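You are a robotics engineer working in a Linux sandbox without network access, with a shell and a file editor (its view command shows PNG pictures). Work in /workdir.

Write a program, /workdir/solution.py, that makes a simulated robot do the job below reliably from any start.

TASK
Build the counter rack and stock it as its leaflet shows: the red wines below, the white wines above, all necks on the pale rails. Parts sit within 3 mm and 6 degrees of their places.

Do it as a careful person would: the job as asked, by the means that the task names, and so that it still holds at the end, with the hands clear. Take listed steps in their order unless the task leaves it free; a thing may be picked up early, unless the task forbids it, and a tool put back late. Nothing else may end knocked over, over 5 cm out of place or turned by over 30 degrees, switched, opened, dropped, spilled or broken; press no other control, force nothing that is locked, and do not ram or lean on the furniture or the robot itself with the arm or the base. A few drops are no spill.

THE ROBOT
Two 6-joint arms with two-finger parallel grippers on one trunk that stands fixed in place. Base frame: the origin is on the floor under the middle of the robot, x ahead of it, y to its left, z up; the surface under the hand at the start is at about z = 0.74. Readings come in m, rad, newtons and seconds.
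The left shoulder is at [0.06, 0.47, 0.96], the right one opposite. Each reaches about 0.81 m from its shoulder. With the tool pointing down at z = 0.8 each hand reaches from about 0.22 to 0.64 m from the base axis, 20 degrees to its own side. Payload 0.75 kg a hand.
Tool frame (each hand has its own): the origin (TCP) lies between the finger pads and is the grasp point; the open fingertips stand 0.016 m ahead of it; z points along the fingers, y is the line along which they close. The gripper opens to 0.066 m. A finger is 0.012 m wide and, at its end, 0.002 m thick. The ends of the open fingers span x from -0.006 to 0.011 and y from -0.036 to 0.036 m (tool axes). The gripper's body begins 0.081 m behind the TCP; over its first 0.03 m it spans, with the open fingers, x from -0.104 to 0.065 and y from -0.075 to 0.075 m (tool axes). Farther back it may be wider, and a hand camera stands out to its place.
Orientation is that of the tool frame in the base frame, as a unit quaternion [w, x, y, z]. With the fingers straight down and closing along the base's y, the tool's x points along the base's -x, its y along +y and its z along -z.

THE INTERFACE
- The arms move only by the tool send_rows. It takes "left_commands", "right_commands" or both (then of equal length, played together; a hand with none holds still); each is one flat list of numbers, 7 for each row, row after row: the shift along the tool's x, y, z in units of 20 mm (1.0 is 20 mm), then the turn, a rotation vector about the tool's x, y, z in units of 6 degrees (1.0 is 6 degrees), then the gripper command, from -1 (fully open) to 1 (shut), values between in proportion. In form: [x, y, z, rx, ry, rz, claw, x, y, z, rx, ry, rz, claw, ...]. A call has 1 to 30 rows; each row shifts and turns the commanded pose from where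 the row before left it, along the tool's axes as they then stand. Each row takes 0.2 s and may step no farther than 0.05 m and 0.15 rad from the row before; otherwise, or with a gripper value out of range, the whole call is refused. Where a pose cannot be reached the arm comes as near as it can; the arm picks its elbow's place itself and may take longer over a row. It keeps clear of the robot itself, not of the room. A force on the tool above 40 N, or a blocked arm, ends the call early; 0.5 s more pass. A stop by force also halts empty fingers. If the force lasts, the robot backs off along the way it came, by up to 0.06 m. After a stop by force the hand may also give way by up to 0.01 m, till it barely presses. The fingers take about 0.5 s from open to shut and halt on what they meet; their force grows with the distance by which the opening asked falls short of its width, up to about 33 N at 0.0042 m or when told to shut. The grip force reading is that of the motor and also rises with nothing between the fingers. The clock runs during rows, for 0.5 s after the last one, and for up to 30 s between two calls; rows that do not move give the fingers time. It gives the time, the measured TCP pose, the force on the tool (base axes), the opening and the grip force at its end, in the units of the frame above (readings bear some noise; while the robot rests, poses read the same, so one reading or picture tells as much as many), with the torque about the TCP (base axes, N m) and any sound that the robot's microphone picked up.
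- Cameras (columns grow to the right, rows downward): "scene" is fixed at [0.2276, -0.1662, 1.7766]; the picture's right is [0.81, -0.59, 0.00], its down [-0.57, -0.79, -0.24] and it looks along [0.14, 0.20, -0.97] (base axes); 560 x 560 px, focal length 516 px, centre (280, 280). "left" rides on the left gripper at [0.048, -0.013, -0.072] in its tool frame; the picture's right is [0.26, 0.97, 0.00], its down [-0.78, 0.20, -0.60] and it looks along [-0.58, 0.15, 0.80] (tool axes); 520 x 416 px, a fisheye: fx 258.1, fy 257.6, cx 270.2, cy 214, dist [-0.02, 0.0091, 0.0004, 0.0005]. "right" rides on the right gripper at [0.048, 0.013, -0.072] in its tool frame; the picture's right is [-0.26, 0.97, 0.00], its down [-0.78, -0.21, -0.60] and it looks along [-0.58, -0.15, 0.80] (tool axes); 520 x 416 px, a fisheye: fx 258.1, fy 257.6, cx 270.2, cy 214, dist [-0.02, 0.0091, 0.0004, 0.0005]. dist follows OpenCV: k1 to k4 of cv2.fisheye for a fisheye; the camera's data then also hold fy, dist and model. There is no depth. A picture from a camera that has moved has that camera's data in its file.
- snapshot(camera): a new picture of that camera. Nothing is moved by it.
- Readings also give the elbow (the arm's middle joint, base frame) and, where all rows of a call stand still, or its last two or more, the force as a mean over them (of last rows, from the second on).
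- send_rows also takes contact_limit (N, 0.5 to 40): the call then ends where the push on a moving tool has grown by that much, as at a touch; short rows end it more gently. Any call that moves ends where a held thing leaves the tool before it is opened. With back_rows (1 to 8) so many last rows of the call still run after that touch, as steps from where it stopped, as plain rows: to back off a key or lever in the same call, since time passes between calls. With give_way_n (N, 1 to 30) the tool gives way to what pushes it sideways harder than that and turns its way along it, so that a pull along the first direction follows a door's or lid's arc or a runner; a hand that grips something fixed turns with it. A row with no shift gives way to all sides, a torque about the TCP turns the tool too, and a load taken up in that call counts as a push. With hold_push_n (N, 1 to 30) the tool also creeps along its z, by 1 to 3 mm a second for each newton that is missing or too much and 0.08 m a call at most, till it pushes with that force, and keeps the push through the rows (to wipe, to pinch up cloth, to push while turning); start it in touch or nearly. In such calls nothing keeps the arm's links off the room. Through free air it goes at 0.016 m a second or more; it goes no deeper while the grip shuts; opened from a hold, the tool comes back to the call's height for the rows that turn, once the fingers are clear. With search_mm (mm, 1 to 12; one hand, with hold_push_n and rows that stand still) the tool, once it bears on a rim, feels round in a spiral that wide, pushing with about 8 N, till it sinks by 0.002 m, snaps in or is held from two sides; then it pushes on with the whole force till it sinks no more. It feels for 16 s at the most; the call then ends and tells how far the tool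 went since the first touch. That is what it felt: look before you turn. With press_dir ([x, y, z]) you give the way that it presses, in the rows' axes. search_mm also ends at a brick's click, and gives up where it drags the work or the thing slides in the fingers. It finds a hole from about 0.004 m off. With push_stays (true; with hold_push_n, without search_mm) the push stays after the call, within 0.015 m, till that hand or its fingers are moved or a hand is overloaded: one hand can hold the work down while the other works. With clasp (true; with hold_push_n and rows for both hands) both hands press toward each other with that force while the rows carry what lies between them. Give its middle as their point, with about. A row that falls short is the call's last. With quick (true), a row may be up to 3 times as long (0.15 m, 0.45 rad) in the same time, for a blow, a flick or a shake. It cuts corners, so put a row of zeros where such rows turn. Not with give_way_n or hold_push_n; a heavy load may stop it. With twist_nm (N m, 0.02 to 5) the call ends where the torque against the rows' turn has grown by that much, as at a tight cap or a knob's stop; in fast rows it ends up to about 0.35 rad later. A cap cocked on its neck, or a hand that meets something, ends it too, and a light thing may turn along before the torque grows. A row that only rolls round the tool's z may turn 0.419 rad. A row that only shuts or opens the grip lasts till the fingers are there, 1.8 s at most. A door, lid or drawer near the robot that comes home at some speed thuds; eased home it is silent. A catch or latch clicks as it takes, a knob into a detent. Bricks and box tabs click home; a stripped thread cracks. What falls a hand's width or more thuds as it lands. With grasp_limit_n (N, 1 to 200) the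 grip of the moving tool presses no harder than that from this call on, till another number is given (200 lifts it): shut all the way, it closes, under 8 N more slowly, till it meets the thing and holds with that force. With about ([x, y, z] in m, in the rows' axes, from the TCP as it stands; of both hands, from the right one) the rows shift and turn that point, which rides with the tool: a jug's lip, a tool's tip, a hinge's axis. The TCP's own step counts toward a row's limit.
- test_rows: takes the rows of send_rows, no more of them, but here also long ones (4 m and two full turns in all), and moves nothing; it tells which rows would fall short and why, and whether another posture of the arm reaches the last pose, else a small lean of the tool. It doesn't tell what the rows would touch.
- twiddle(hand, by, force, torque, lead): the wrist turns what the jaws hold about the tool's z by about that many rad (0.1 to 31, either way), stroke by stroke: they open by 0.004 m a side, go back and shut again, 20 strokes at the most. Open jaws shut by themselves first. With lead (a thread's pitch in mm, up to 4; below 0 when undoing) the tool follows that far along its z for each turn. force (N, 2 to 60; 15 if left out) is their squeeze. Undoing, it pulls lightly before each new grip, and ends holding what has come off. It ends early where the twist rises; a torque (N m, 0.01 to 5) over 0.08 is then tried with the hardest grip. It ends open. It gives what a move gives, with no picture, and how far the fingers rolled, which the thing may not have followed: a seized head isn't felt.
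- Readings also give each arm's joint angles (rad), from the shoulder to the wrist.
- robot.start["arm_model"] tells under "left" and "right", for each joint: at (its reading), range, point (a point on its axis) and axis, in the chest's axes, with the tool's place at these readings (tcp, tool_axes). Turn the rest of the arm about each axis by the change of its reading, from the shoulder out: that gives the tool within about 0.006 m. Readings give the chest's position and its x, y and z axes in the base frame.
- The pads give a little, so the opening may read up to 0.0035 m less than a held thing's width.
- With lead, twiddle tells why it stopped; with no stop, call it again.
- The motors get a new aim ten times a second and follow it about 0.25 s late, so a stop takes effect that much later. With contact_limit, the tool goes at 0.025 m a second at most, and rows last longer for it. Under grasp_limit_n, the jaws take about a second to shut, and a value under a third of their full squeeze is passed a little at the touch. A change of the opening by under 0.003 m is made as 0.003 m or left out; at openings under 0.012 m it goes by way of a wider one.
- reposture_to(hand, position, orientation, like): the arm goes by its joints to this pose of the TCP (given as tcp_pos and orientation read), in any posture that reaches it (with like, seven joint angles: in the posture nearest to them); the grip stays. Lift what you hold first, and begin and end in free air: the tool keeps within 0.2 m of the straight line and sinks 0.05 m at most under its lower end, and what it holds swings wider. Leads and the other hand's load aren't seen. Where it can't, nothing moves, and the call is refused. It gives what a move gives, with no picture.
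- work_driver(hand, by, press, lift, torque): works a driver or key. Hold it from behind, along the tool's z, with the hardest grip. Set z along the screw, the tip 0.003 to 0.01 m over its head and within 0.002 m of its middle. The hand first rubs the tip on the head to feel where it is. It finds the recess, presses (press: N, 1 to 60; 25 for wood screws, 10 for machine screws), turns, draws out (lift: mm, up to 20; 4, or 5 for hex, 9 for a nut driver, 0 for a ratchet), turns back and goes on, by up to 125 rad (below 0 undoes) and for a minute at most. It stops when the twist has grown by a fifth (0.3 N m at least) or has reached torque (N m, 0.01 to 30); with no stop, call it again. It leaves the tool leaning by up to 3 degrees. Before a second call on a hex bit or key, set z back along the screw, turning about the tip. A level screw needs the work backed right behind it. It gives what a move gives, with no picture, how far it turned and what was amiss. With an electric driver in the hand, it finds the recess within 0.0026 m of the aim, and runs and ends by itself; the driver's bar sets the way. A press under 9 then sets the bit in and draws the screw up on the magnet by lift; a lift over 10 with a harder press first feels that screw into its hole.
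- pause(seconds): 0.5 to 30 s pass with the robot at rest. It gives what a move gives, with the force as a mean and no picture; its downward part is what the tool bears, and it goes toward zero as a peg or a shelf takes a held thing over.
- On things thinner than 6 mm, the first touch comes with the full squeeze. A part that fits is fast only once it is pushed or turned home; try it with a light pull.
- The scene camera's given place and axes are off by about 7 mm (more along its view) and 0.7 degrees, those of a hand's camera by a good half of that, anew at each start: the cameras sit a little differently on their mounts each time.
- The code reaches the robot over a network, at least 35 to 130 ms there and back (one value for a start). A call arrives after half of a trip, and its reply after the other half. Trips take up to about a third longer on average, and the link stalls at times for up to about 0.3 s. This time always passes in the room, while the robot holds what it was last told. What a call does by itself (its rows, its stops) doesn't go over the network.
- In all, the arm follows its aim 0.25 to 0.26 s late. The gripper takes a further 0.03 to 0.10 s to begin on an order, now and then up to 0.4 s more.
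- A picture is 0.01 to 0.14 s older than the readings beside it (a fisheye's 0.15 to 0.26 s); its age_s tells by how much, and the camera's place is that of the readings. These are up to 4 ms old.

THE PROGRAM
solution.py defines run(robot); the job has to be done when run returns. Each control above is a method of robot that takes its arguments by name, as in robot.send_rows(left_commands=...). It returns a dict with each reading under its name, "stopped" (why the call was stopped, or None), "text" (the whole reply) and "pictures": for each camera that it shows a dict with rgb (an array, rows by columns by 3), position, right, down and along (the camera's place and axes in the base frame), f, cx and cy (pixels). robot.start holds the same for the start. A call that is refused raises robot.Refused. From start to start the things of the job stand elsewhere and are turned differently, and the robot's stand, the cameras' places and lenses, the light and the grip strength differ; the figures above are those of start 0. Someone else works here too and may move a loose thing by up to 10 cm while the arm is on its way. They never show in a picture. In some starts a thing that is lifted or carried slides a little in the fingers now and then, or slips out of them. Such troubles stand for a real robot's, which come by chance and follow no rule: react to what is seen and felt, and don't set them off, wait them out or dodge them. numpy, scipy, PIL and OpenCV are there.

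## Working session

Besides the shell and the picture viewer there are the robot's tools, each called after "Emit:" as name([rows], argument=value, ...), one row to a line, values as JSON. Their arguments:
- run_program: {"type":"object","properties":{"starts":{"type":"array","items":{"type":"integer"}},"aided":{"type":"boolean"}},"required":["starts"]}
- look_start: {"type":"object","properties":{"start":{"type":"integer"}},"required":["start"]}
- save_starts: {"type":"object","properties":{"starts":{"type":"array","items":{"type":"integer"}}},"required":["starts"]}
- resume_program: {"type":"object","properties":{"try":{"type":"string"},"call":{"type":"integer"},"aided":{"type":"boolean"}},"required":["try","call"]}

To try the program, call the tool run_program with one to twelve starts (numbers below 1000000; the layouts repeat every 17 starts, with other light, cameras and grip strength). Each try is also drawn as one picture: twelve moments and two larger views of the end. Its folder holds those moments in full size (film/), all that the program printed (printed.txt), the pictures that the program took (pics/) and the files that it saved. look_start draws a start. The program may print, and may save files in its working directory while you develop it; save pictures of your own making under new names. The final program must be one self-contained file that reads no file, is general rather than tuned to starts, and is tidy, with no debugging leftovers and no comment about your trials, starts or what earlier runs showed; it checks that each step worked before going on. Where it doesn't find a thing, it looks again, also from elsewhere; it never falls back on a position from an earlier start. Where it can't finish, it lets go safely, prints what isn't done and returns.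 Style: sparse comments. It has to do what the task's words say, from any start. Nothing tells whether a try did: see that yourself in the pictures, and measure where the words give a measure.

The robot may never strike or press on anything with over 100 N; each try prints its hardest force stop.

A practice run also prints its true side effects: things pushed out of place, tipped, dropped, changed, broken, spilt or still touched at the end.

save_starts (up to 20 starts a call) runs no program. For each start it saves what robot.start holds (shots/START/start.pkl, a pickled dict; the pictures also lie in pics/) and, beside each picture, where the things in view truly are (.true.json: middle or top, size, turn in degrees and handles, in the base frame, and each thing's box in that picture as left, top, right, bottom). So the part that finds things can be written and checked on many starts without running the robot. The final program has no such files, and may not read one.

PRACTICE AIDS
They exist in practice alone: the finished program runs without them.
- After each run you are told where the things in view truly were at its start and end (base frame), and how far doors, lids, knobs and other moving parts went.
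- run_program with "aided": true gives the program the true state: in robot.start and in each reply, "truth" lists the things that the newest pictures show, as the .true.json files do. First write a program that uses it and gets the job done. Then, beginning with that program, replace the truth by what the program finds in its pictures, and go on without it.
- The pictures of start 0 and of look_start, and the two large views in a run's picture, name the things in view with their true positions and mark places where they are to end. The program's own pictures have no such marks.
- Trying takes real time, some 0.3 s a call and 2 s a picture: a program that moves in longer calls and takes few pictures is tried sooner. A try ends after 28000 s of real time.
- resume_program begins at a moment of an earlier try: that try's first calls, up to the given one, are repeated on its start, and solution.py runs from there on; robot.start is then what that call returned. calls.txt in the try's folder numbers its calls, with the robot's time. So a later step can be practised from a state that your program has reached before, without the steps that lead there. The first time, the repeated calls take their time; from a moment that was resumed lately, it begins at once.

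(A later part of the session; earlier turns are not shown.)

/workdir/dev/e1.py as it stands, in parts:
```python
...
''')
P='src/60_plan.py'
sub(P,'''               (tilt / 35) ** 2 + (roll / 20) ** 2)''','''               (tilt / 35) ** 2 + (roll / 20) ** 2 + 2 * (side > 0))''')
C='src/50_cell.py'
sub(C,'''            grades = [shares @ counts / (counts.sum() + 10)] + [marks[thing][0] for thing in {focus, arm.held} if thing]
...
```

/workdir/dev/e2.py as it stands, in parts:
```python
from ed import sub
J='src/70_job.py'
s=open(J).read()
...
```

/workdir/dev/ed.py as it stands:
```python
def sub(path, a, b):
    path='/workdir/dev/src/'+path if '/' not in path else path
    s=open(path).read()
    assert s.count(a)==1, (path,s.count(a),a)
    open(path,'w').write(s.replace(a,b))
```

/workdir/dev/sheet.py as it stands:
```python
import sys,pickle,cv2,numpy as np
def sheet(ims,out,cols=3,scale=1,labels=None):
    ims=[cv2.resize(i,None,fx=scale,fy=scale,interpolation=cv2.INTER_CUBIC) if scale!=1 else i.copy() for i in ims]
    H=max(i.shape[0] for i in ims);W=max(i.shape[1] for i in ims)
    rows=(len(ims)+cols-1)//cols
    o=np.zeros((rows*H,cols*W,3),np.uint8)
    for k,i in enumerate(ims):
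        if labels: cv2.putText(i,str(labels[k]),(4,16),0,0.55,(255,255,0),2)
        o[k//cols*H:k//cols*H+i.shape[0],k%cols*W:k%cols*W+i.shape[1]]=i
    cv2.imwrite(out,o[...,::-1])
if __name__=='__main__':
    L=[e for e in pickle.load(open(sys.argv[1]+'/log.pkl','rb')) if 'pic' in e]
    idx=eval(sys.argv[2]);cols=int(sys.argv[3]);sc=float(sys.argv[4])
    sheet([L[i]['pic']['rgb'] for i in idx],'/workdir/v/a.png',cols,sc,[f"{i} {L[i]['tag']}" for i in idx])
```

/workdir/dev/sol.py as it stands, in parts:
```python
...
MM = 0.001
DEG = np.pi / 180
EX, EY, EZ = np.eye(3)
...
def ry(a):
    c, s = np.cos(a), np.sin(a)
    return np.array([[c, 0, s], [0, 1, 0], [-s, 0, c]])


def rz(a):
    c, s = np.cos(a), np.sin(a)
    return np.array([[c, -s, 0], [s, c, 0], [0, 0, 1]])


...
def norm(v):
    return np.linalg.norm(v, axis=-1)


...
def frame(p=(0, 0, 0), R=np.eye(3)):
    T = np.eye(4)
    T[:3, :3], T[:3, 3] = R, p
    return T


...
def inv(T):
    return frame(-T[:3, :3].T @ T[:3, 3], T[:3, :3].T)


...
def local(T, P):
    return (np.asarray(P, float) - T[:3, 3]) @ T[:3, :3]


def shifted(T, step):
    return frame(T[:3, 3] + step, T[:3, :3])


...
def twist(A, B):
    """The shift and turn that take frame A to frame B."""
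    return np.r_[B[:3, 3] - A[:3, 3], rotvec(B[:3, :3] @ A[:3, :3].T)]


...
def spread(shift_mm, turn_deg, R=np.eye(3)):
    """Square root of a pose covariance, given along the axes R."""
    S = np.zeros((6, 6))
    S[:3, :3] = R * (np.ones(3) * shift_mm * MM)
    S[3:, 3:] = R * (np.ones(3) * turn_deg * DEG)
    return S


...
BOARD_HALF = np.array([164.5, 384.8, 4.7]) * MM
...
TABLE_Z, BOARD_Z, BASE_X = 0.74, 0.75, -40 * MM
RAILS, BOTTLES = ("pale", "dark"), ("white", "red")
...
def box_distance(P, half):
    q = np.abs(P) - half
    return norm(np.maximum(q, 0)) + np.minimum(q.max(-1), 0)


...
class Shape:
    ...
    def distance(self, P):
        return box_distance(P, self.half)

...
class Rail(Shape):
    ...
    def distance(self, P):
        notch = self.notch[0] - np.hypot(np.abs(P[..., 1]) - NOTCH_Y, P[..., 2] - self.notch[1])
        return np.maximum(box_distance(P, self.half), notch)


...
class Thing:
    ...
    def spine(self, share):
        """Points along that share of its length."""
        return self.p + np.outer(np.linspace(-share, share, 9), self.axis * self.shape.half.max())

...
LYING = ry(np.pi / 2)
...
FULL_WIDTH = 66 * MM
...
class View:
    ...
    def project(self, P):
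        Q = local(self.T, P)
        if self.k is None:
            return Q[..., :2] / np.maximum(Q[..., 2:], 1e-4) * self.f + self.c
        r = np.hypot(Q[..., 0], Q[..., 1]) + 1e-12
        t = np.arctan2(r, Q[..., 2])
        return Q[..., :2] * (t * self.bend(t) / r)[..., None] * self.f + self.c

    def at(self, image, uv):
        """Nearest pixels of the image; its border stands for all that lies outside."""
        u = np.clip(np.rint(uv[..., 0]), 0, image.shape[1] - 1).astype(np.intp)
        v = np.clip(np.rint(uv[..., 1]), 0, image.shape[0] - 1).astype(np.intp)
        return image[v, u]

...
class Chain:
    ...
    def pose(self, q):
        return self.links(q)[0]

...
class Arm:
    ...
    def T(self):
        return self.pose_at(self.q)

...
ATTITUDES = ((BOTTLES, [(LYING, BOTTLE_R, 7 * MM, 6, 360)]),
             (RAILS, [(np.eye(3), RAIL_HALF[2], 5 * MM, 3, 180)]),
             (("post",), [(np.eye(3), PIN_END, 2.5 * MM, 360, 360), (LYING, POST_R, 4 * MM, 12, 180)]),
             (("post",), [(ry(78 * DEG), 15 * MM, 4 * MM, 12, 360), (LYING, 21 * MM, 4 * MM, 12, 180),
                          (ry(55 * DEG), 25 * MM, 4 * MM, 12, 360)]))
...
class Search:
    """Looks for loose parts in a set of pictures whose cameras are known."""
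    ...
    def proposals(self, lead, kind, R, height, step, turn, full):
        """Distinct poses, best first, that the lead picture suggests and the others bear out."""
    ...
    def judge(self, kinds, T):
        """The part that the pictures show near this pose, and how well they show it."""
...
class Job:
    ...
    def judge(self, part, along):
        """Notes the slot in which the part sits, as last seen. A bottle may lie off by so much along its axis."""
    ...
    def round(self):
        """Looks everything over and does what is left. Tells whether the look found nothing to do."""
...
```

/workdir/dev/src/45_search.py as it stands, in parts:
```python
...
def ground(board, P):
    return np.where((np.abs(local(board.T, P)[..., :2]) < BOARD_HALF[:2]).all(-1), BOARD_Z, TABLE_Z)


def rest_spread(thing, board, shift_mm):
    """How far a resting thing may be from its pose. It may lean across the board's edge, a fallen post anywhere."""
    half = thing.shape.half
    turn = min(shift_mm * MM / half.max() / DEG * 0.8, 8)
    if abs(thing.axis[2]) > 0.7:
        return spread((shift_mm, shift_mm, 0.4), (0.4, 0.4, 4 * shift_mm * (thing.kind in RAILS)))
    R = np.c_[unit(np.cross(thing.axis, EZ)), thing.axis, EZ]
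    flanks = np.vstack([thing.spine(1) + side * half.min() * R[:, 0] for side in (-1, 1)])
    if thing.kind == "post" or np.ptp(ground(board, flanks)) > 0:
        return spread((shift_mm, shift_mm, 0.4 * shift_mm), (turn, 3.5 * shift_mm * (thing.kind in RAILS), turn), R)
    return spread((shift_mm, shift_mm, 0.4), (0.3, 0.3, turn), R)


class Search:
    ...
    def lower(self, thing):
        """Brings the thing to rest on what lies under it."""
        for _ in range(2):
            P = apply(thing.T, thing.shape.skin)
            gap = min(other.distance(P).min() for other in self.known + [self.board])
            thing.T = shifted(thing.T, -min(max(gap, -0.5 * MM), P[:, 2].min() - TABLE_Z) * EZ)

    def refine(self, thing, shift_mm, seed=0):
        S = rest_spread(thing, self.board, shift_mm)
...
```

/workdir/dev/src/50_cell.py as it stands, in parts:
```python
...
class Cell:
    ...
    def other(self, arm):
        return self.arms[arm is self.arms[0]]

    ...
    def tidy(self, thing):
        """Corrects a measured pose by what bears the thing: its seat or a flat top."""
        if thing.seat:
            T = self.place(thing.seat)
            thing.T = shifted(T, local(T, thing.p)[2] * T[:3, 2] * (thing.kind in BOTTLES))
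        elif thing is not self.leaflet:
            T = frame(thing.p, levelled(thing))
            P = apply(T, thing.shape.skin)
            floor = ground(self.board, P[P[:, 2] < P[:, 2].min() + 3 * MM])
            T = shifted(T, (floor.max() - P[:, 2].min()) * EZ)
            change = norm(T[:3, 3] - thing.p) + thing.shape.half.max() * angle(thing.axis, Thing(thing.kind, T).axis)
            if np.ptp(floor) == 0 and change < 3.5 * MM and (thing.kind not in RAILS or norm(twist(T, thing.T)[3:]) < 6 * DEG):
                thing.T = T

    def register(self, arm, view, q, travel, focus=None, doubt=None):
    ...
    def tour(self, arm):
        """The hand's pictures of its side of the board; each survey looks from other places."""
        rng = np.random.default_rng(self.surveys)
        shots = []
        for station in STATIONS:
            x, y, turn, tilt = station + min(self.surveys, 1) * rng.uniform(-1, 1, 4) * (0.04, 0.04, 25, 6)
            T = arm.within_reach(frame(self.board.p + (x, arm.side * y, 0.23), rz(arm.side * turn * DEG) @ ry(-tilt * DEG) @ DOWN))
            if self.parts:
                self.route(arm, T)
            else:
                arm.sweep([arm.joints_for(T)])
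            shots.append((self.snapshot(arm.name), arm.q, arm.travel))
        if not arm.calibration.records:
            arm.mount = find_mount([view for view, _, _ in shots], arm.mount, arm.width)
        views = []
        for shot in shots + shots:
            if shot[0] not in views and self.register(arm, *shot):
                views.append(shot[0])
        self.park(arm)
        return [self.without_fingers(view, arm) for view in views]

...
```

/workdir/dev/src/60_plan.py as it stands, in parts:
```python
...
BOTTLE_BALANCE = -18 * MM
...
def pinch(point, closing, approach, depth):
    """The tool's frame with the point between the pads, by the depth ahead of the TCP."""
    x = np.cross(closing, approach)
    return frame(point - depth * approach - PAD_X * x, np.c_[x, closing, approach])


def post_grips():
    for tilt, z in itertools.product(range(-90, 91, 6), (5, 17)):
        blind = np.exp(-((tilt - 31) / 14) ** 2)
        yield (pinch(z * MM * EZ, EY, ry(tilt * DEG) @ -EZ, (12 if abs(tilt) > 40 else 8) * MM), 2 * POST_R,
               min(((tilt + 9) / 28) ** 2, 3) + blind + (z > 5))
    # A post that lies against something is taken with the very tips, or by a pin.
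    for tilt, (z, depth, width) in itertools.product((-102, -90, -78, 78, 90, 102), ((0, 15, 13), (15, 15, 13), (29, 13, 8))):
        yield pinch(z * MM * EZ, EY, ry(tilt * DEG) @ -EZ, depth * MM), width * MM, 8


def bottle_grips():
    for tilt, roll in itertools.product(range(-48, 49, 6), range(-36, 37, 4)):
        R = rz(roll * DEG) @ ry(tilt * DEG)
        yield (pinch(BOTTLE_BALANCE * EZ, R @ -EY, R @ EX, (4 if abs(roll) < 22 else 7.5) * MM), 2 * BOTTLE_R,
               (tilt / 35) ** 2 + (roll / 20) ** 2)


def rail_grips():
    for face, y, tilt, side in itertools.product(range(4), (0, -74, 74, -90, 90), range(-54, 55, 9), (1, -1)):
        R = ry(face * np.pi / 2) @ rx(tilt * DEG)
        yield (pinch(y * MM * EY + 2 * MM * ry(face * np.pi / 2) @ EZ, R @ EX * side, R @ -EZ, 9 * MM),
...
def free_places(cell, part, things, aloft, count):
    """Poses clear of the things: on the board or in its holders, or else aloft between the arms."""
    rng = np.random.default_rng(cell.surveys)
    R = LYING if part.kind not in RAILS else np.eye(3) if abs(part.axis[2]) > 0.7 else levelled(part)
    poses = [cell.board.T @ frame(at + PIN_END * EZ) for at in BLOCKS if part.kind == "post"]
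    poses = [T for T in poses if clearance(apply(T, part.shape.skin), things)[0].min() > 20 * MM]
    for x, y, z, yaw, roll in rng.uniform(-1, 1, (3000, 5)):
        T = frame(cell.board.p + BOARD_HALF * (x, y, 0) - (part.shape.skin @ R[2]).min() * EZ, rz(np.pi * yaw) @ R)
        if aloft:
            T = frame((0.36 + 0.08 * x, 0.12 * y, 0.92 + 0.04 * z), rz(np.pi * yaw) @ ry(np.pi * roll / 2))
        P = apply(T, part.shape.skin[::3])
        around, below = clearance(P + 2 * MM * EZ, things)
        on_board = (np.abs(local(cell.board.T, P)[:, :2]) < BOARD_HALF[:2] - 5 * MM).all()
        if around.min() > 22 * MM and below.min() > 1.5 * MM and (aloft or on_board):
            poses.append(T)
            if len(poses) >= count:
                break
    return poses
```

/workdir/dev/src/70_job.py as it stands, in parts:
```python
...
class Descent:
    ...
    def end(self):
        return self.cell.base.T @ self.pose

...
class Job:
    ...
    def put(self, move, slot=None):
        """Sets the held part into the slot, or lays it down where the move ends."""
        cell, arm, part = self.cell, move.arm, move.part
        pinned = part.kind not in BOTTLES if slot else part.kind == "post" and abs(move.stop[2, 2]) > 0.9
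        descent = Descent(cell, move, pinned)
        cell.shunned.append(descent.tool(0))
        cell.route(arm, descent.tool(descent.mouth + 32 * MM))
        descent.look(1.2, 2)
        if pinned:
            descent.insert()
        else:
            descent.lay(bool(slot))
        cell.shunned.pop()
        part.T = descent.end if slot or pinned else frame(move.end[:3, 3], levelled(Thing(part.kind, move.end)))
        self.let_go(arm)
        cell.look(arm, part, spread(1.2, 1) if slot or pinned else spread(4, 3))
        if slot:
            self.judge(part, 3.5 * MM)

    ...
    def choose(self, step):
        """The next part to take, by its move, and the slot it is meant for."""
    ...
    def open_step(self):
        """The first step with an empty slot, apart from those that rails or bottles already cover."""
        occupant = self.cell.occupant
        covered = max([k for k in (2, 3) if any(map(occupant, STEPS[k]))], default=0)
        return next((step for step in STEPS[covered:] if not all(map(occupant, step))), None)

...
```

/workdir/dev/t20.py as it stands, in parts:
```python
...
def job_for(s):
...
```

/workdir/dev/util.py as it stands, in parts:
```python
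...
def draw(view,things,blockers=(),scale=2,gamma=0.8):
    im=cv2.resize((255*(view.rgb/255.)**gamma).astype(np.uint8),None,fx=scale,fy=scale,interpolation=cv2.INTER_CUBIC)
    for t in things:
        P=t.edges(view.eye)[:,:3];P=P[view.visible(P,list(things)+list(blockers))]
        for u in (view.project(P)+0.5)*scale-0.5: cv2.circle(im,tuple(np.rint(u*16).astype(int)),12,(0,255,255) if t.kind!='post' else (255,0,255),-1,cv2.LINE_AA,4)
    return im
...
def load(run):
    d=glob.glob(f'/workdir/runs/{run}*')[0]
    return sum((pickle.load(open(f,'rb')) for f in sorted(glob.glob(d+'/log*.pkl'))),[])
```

```bash
cd /workdir/dev; cat > t58.py <<'EOF'
from util import *
views,things=pickle.load(open('/tmp/s72.pkl','rb'))
print([(t.kind,(t.p*1e3).round()) for t in things])
S=Search(views,things[0],things[1:])
true=np.array([0.496,-0.193,0.759])+things[0].p-(0.459,-0.05,0.75)
for lead in views:
    print([int(norm(T[:3,3]-true)*1e3) for T in S.proposals(lead,'post',*ATTITUDES[2][1][1])], lead.at(lead.open,lead.project(true)))
t=Thing('post',frame(true,rz(-16*DEG)@LYING));print(S.judge(('post',),t.T)[0])
def im(v):
    a=draw(v,things+[t],scale=1.2);m=cv2.resize(v.open,a.shape[1::-1]);return (a*(0.5+0.5*m[...,None])).astype(np.uint8)
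cv2.imwrite('/workdir/v/a.png',np.vstack([np.hstack([im(v) for v in views[k:k+2]]) for k in(4,6)])[...,::-1])
EOF
python t58.py
```

```text
[('board', array([441., -37., 750.])), ('base', array([401., -37., 750.])), ('leaflet', array([ 755., -106.,  876.])), ('white', array([ 398., -282.,  776.])), ('red', array([399., -73., 796.])), ('white', array([ 398., -370.,  776.])), ('dark', array([583., 162., 764.])), ('post', array([458.,  52., 813.])), ('post', array([343.,  52., 813.])), ('red', array([400.,  -1., 796.])), ('pale', array([ 545., -261.,  764.]))]
[234, 250, 437, 290, 215, 255, 323, 292] 0
[346, 30, 385, 408, 5, 19, 372, 377] 1
[346, 395, 377, 315, 461, 364, 279, 426] 0
[545, 346, 250, 232, 437, 290, 241, 481] 0
[250, 232, 240, 244, 385, 290, 238, 411] 0
[234, 391, 215, 411, 3, 452, 205, 184] 1
[385, 362, 215, 411, 361, 370, 368, 184] 0
[311, 391, 250, 232, 240, 244, 385, 285] 0
0.38507560124344187
```

View /workdir/v/a.png

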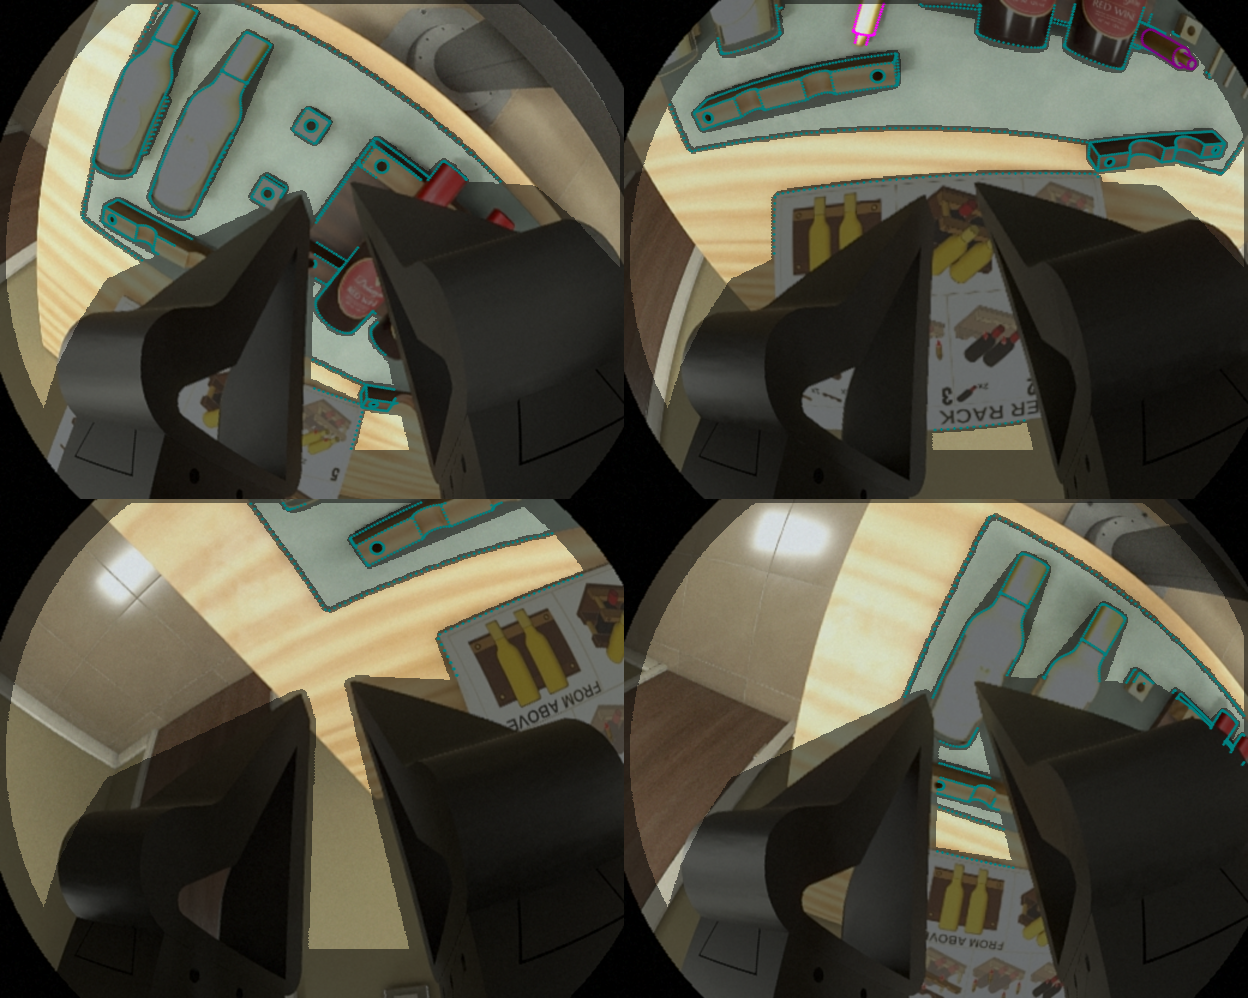

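```bash
cd /workdir/dev && cat > /tmp/e.py <<'EOF'
from ed import sub
sub('50_cell.py','''        shots = []
        for station''','''        shots, arm.opening = [], FULL_WIDTH
        for station''')
sub('50_cell.py','''            if np.ptp(floor) == 0 and change < 3.5 * MM and (thing.kind not in RAILS or norm(twist(T, thing.T)[3:]) < 6 * DEG):
                thing.T = T
''','''            near = change < 3.5 * MM and (thing.kind not in RAILS or norm(twist(T, thing.T)[3:]) < 6 * DEG)
            if np.ptp(floor) == 0 and (near or thing.p[2] < T[2, 3]):
                thing.T = T
''')
sub('45_search.py','''    """How far a resting thing may be from its pose. It may lean across the board's edge, a fallen post anywhere."""''',
'''    """How far a resting thing may be from its pose. It may lean across the board's edge, or where it lies raised."""''')
sub('45_search.py','''    flanks = np.vstack([thing.spine(1) + side * half.min() * R[:, 0] for side in (-1, 1)])
    if thing.kind == "post" or np.ptp(ground(board, flanks)) > 0:
''','''    floor = ground(board, np.vstack([thing.spine(1) + side * half.min() * R[:, 0] for side in (-1, 1)]))
    if np.ptp(floor) > 0 or thing.p[2] > floor[0] + np.median(half) + 1 * MM:
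''')
sub('70_job.py','''spread(1.2, 1) if slot or pinned else spread(4, 3))''','''spread(1.2, 1) if slot or pinned else rest_spread(part, cell.board, 4))''')
sub('45_search.py','''            gap = min(other.distance(P).min() for other in self.known + [self.board])
            thing.T = shifted(thing.T, -min(max(gap, -0.5 * MM), P[:, 2].min() - TABLE_Z) * EZ)
''','''            gap = min(other.distance(P).min() for other in self.known + [self.board])
            felt = box_distance(local(self.board.T, P) + BOARD_HALF[2] * EZ, BOARD_HALF).min()
            thing.T = shifted(thing.T, -min(max(gap, 0), felt, P[:, 2].min() - TABLE_Z) * EZ)
''')
sub('60_plan.py',''' + (roll / 20) ** 2)
''',''' + (roll / 20) ** 2)
    # So is a bottle that lies against another one.
    for tilt, roll in itertools.product((-12, 0, 12, 24), (-44, -40, -36, 36, 40, 44)):
        R = rz(roll * DEG) @ ry(tilt * DEG)
        yield pinch(BOTTLE_BALANCE * EZ, R @ -EY, R @ EX, 11 * MM), 45 * MM, 8
''')
sub('60_plan.py','''    # A post that lies against something is taken with the very tips, or by a pin.''','''    # A post that lies against something is taken by a pin, or with the very tips.''')
sub('60_plan.py','''        if around.min() > 22 * MM and below.min() > 1.5 * MM and (aloft or on_board):''',
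'''        if around.min() > 22 * MM and below.min() > 1.5 * MM and (aloft or on_board and norm(T[:3, 3] - part.p) > 40 * MM):''')
EOF
PYTHONPATH=. python /tmp/e.py && ./build.sh dev; cat > t59.py <<'EOF'
from t20 import *
def job_at(run,lay,idx=-1):
    f=f'/tmp/state_{run}_{idx}.pkl'
    if not glob.glob(f): pickle.dump(load(run)[idx]['things'],open(f,'wb'))
    tt=[Thing(*r) for r in pickle.load(open(f,'rb'))]
    j=job_for(lay);c=j.cell
    M=frame(c.board.p)@inv(tt[0].T)
    for t in tt: t.T=M@t.T
    c.board,c.base,c.leaflet=tt[:3];c.parts=tt[3:]
    for p in c.parts: j.judge(p,3.5*MM)
    return j
def tell(j):
    t=time.time()
    try:
        m,slot=j.choose(j.open_step())
        print(m.part.kind,m.part.p,'cost %.1f'%m.cost,m.arm.name,'width %.0f'%(m.width*1e3),'to',m.end[:3,3],'z',(m.part.T@m.approach)[:3,2].round(2),(m.end@m.grip)[:3,2].round(2),'%.0fs'%(time.time()-t))
    except Trouble as e: print(e,'%.0fs'%(time.time()-t))
if __name__=='__main__':
    tell(job_at('030_start58',7));tell(job_at('030_start67',16));tell(job_at('028_start62',11,103))
    for p,a in (((0,-103.4-9.3,9),0),((-75-9.3,0,9),90),((-75-9.3,-70,9),90),((75+9.3,-70,9),90),((75+9.3,0,9),90),((-50,-103.4-9.3,9),0),((-50,-160+12.8+9.3,9),0),((-10,-245+31.5,9),0)):
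        j=job_at('028_start62',11,103);c=j.cell
        c.parts[-1].T=c.base.T@frame(np.array(p)*MM+(40*MM*EX if p[1]<-130 else 0),rz(a*DEG)@LYING)
        print(p,end=' ');tell(j)
EOF
python t59.py
```

```text
a red part is out of reach 5s
white [ 0.4193 -0.3835  0.7761] cost 13.6 right width 45 to [ 0.4181 -0.0871  0.8686] z [ 0.    0.59 -0.81] [-0.    0.59 -0.81] 1s
post [ 0.3337 -0.136   0.759 ] cost 8.3 right width 18 to [ 0.537  -0.3267  0.759 ] z [ 0.02 -0.12 -0.99] [-0.09  0.08 -0.99] 8s
(0, -112.7, 9) a post part is out of reach 3s
(-84.3, 0, 9) a post part is out of reach 4s
(-84.3, -70, 9) a post part is out of reach 4s
(84.3, -70, 9) a post part is out of reach 3s
(84.3, 0, 9) a post part is out of reach 3s
(-50, -112.7, 9) a post part is out of reach 3s
(-50, -137.89999999999998, 9) post [ 0.3594 -0.1376  0.759 ] cost 4.7 right width 18 to [ 0.537  -0.3267  0.759 ] z [-0. -0. -1.] [ 0. -0. -1.] 9s
(-10, -213.5, 9) white [ 0.365  -0.2434  0.7761] cost 20.6 right width 51 to [ 0.5247 -0.0355  0.7761] z [-0.4   0.2  -0.89] [ 0.02  0.41 -0.91] 6s
```

```bash
cd /workdir/dev && ls && wc -l src/*.py && cat build.sh && ls ../ | head -50
```

```text
__pycache__
ba.py
bafinger.py
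build.sh
cam.py
e1.py
e2.py
ed.py
exp1.py
exp2.py
exp3.py
exp4.py
harness.py
hist.py
k0.py
last_dev.py
lay
lib0.py
plot.py
sheet.py
show.py
sol.py
src
src_ctx3
src_ctx5
src_ctx6
src_ctx7
t1.py
t10.py
t11.py
t12.py
t13.py
t14.py
t15.py
t16.py
t17.py
t18.py
t19.py
t2.py
t20.py
t21.py
t22.py
t23.py
t24.py
t25.py
t26.py
t27.py
t28.py
t29.py
t3.py
t30.py
t31.py
t32.py
t33.py
t34.py
t35.py
t36.py
t37.py
t4.py
t40.py
t41.py
t42.py
t43.py
t44.py
t45.py
t46.py
t47.py
t48.py
t49.py
t5.py
t50.py
t51.py
t52.py
t53.py
t54.py
t55.py
t56.py
t57.py
t58.py
t59.py
t6.py
t7.py
t8.py
t9.py
util.py
  121 src/10_geom.py
  325 src/20_shapes.py
  272 src/30_vision.py
  347 src/40_arm.py
  191 src/45_search.py
  297 src/50_cell.py
  158 src/60_plan.py
  396 src/70_job.py
 2107 total
#!/bin/bash
# build.sh [dev|final]: dev/sol.py always; solution.py with or without the harness
cd /workdir; cat dev/src/*.py > dev/sol.py
[ "$1" = dev ] && cat dev/sol.py dev/harness.py > solution.py
[ "$1" = final ] && cp dev/sol.py solution.py
python -m pyflakes dev/sol.py 2>/dev/null; python -m py_compile dev/sol.py
dev
pics
runs
shots
solution.py
start0
v
```

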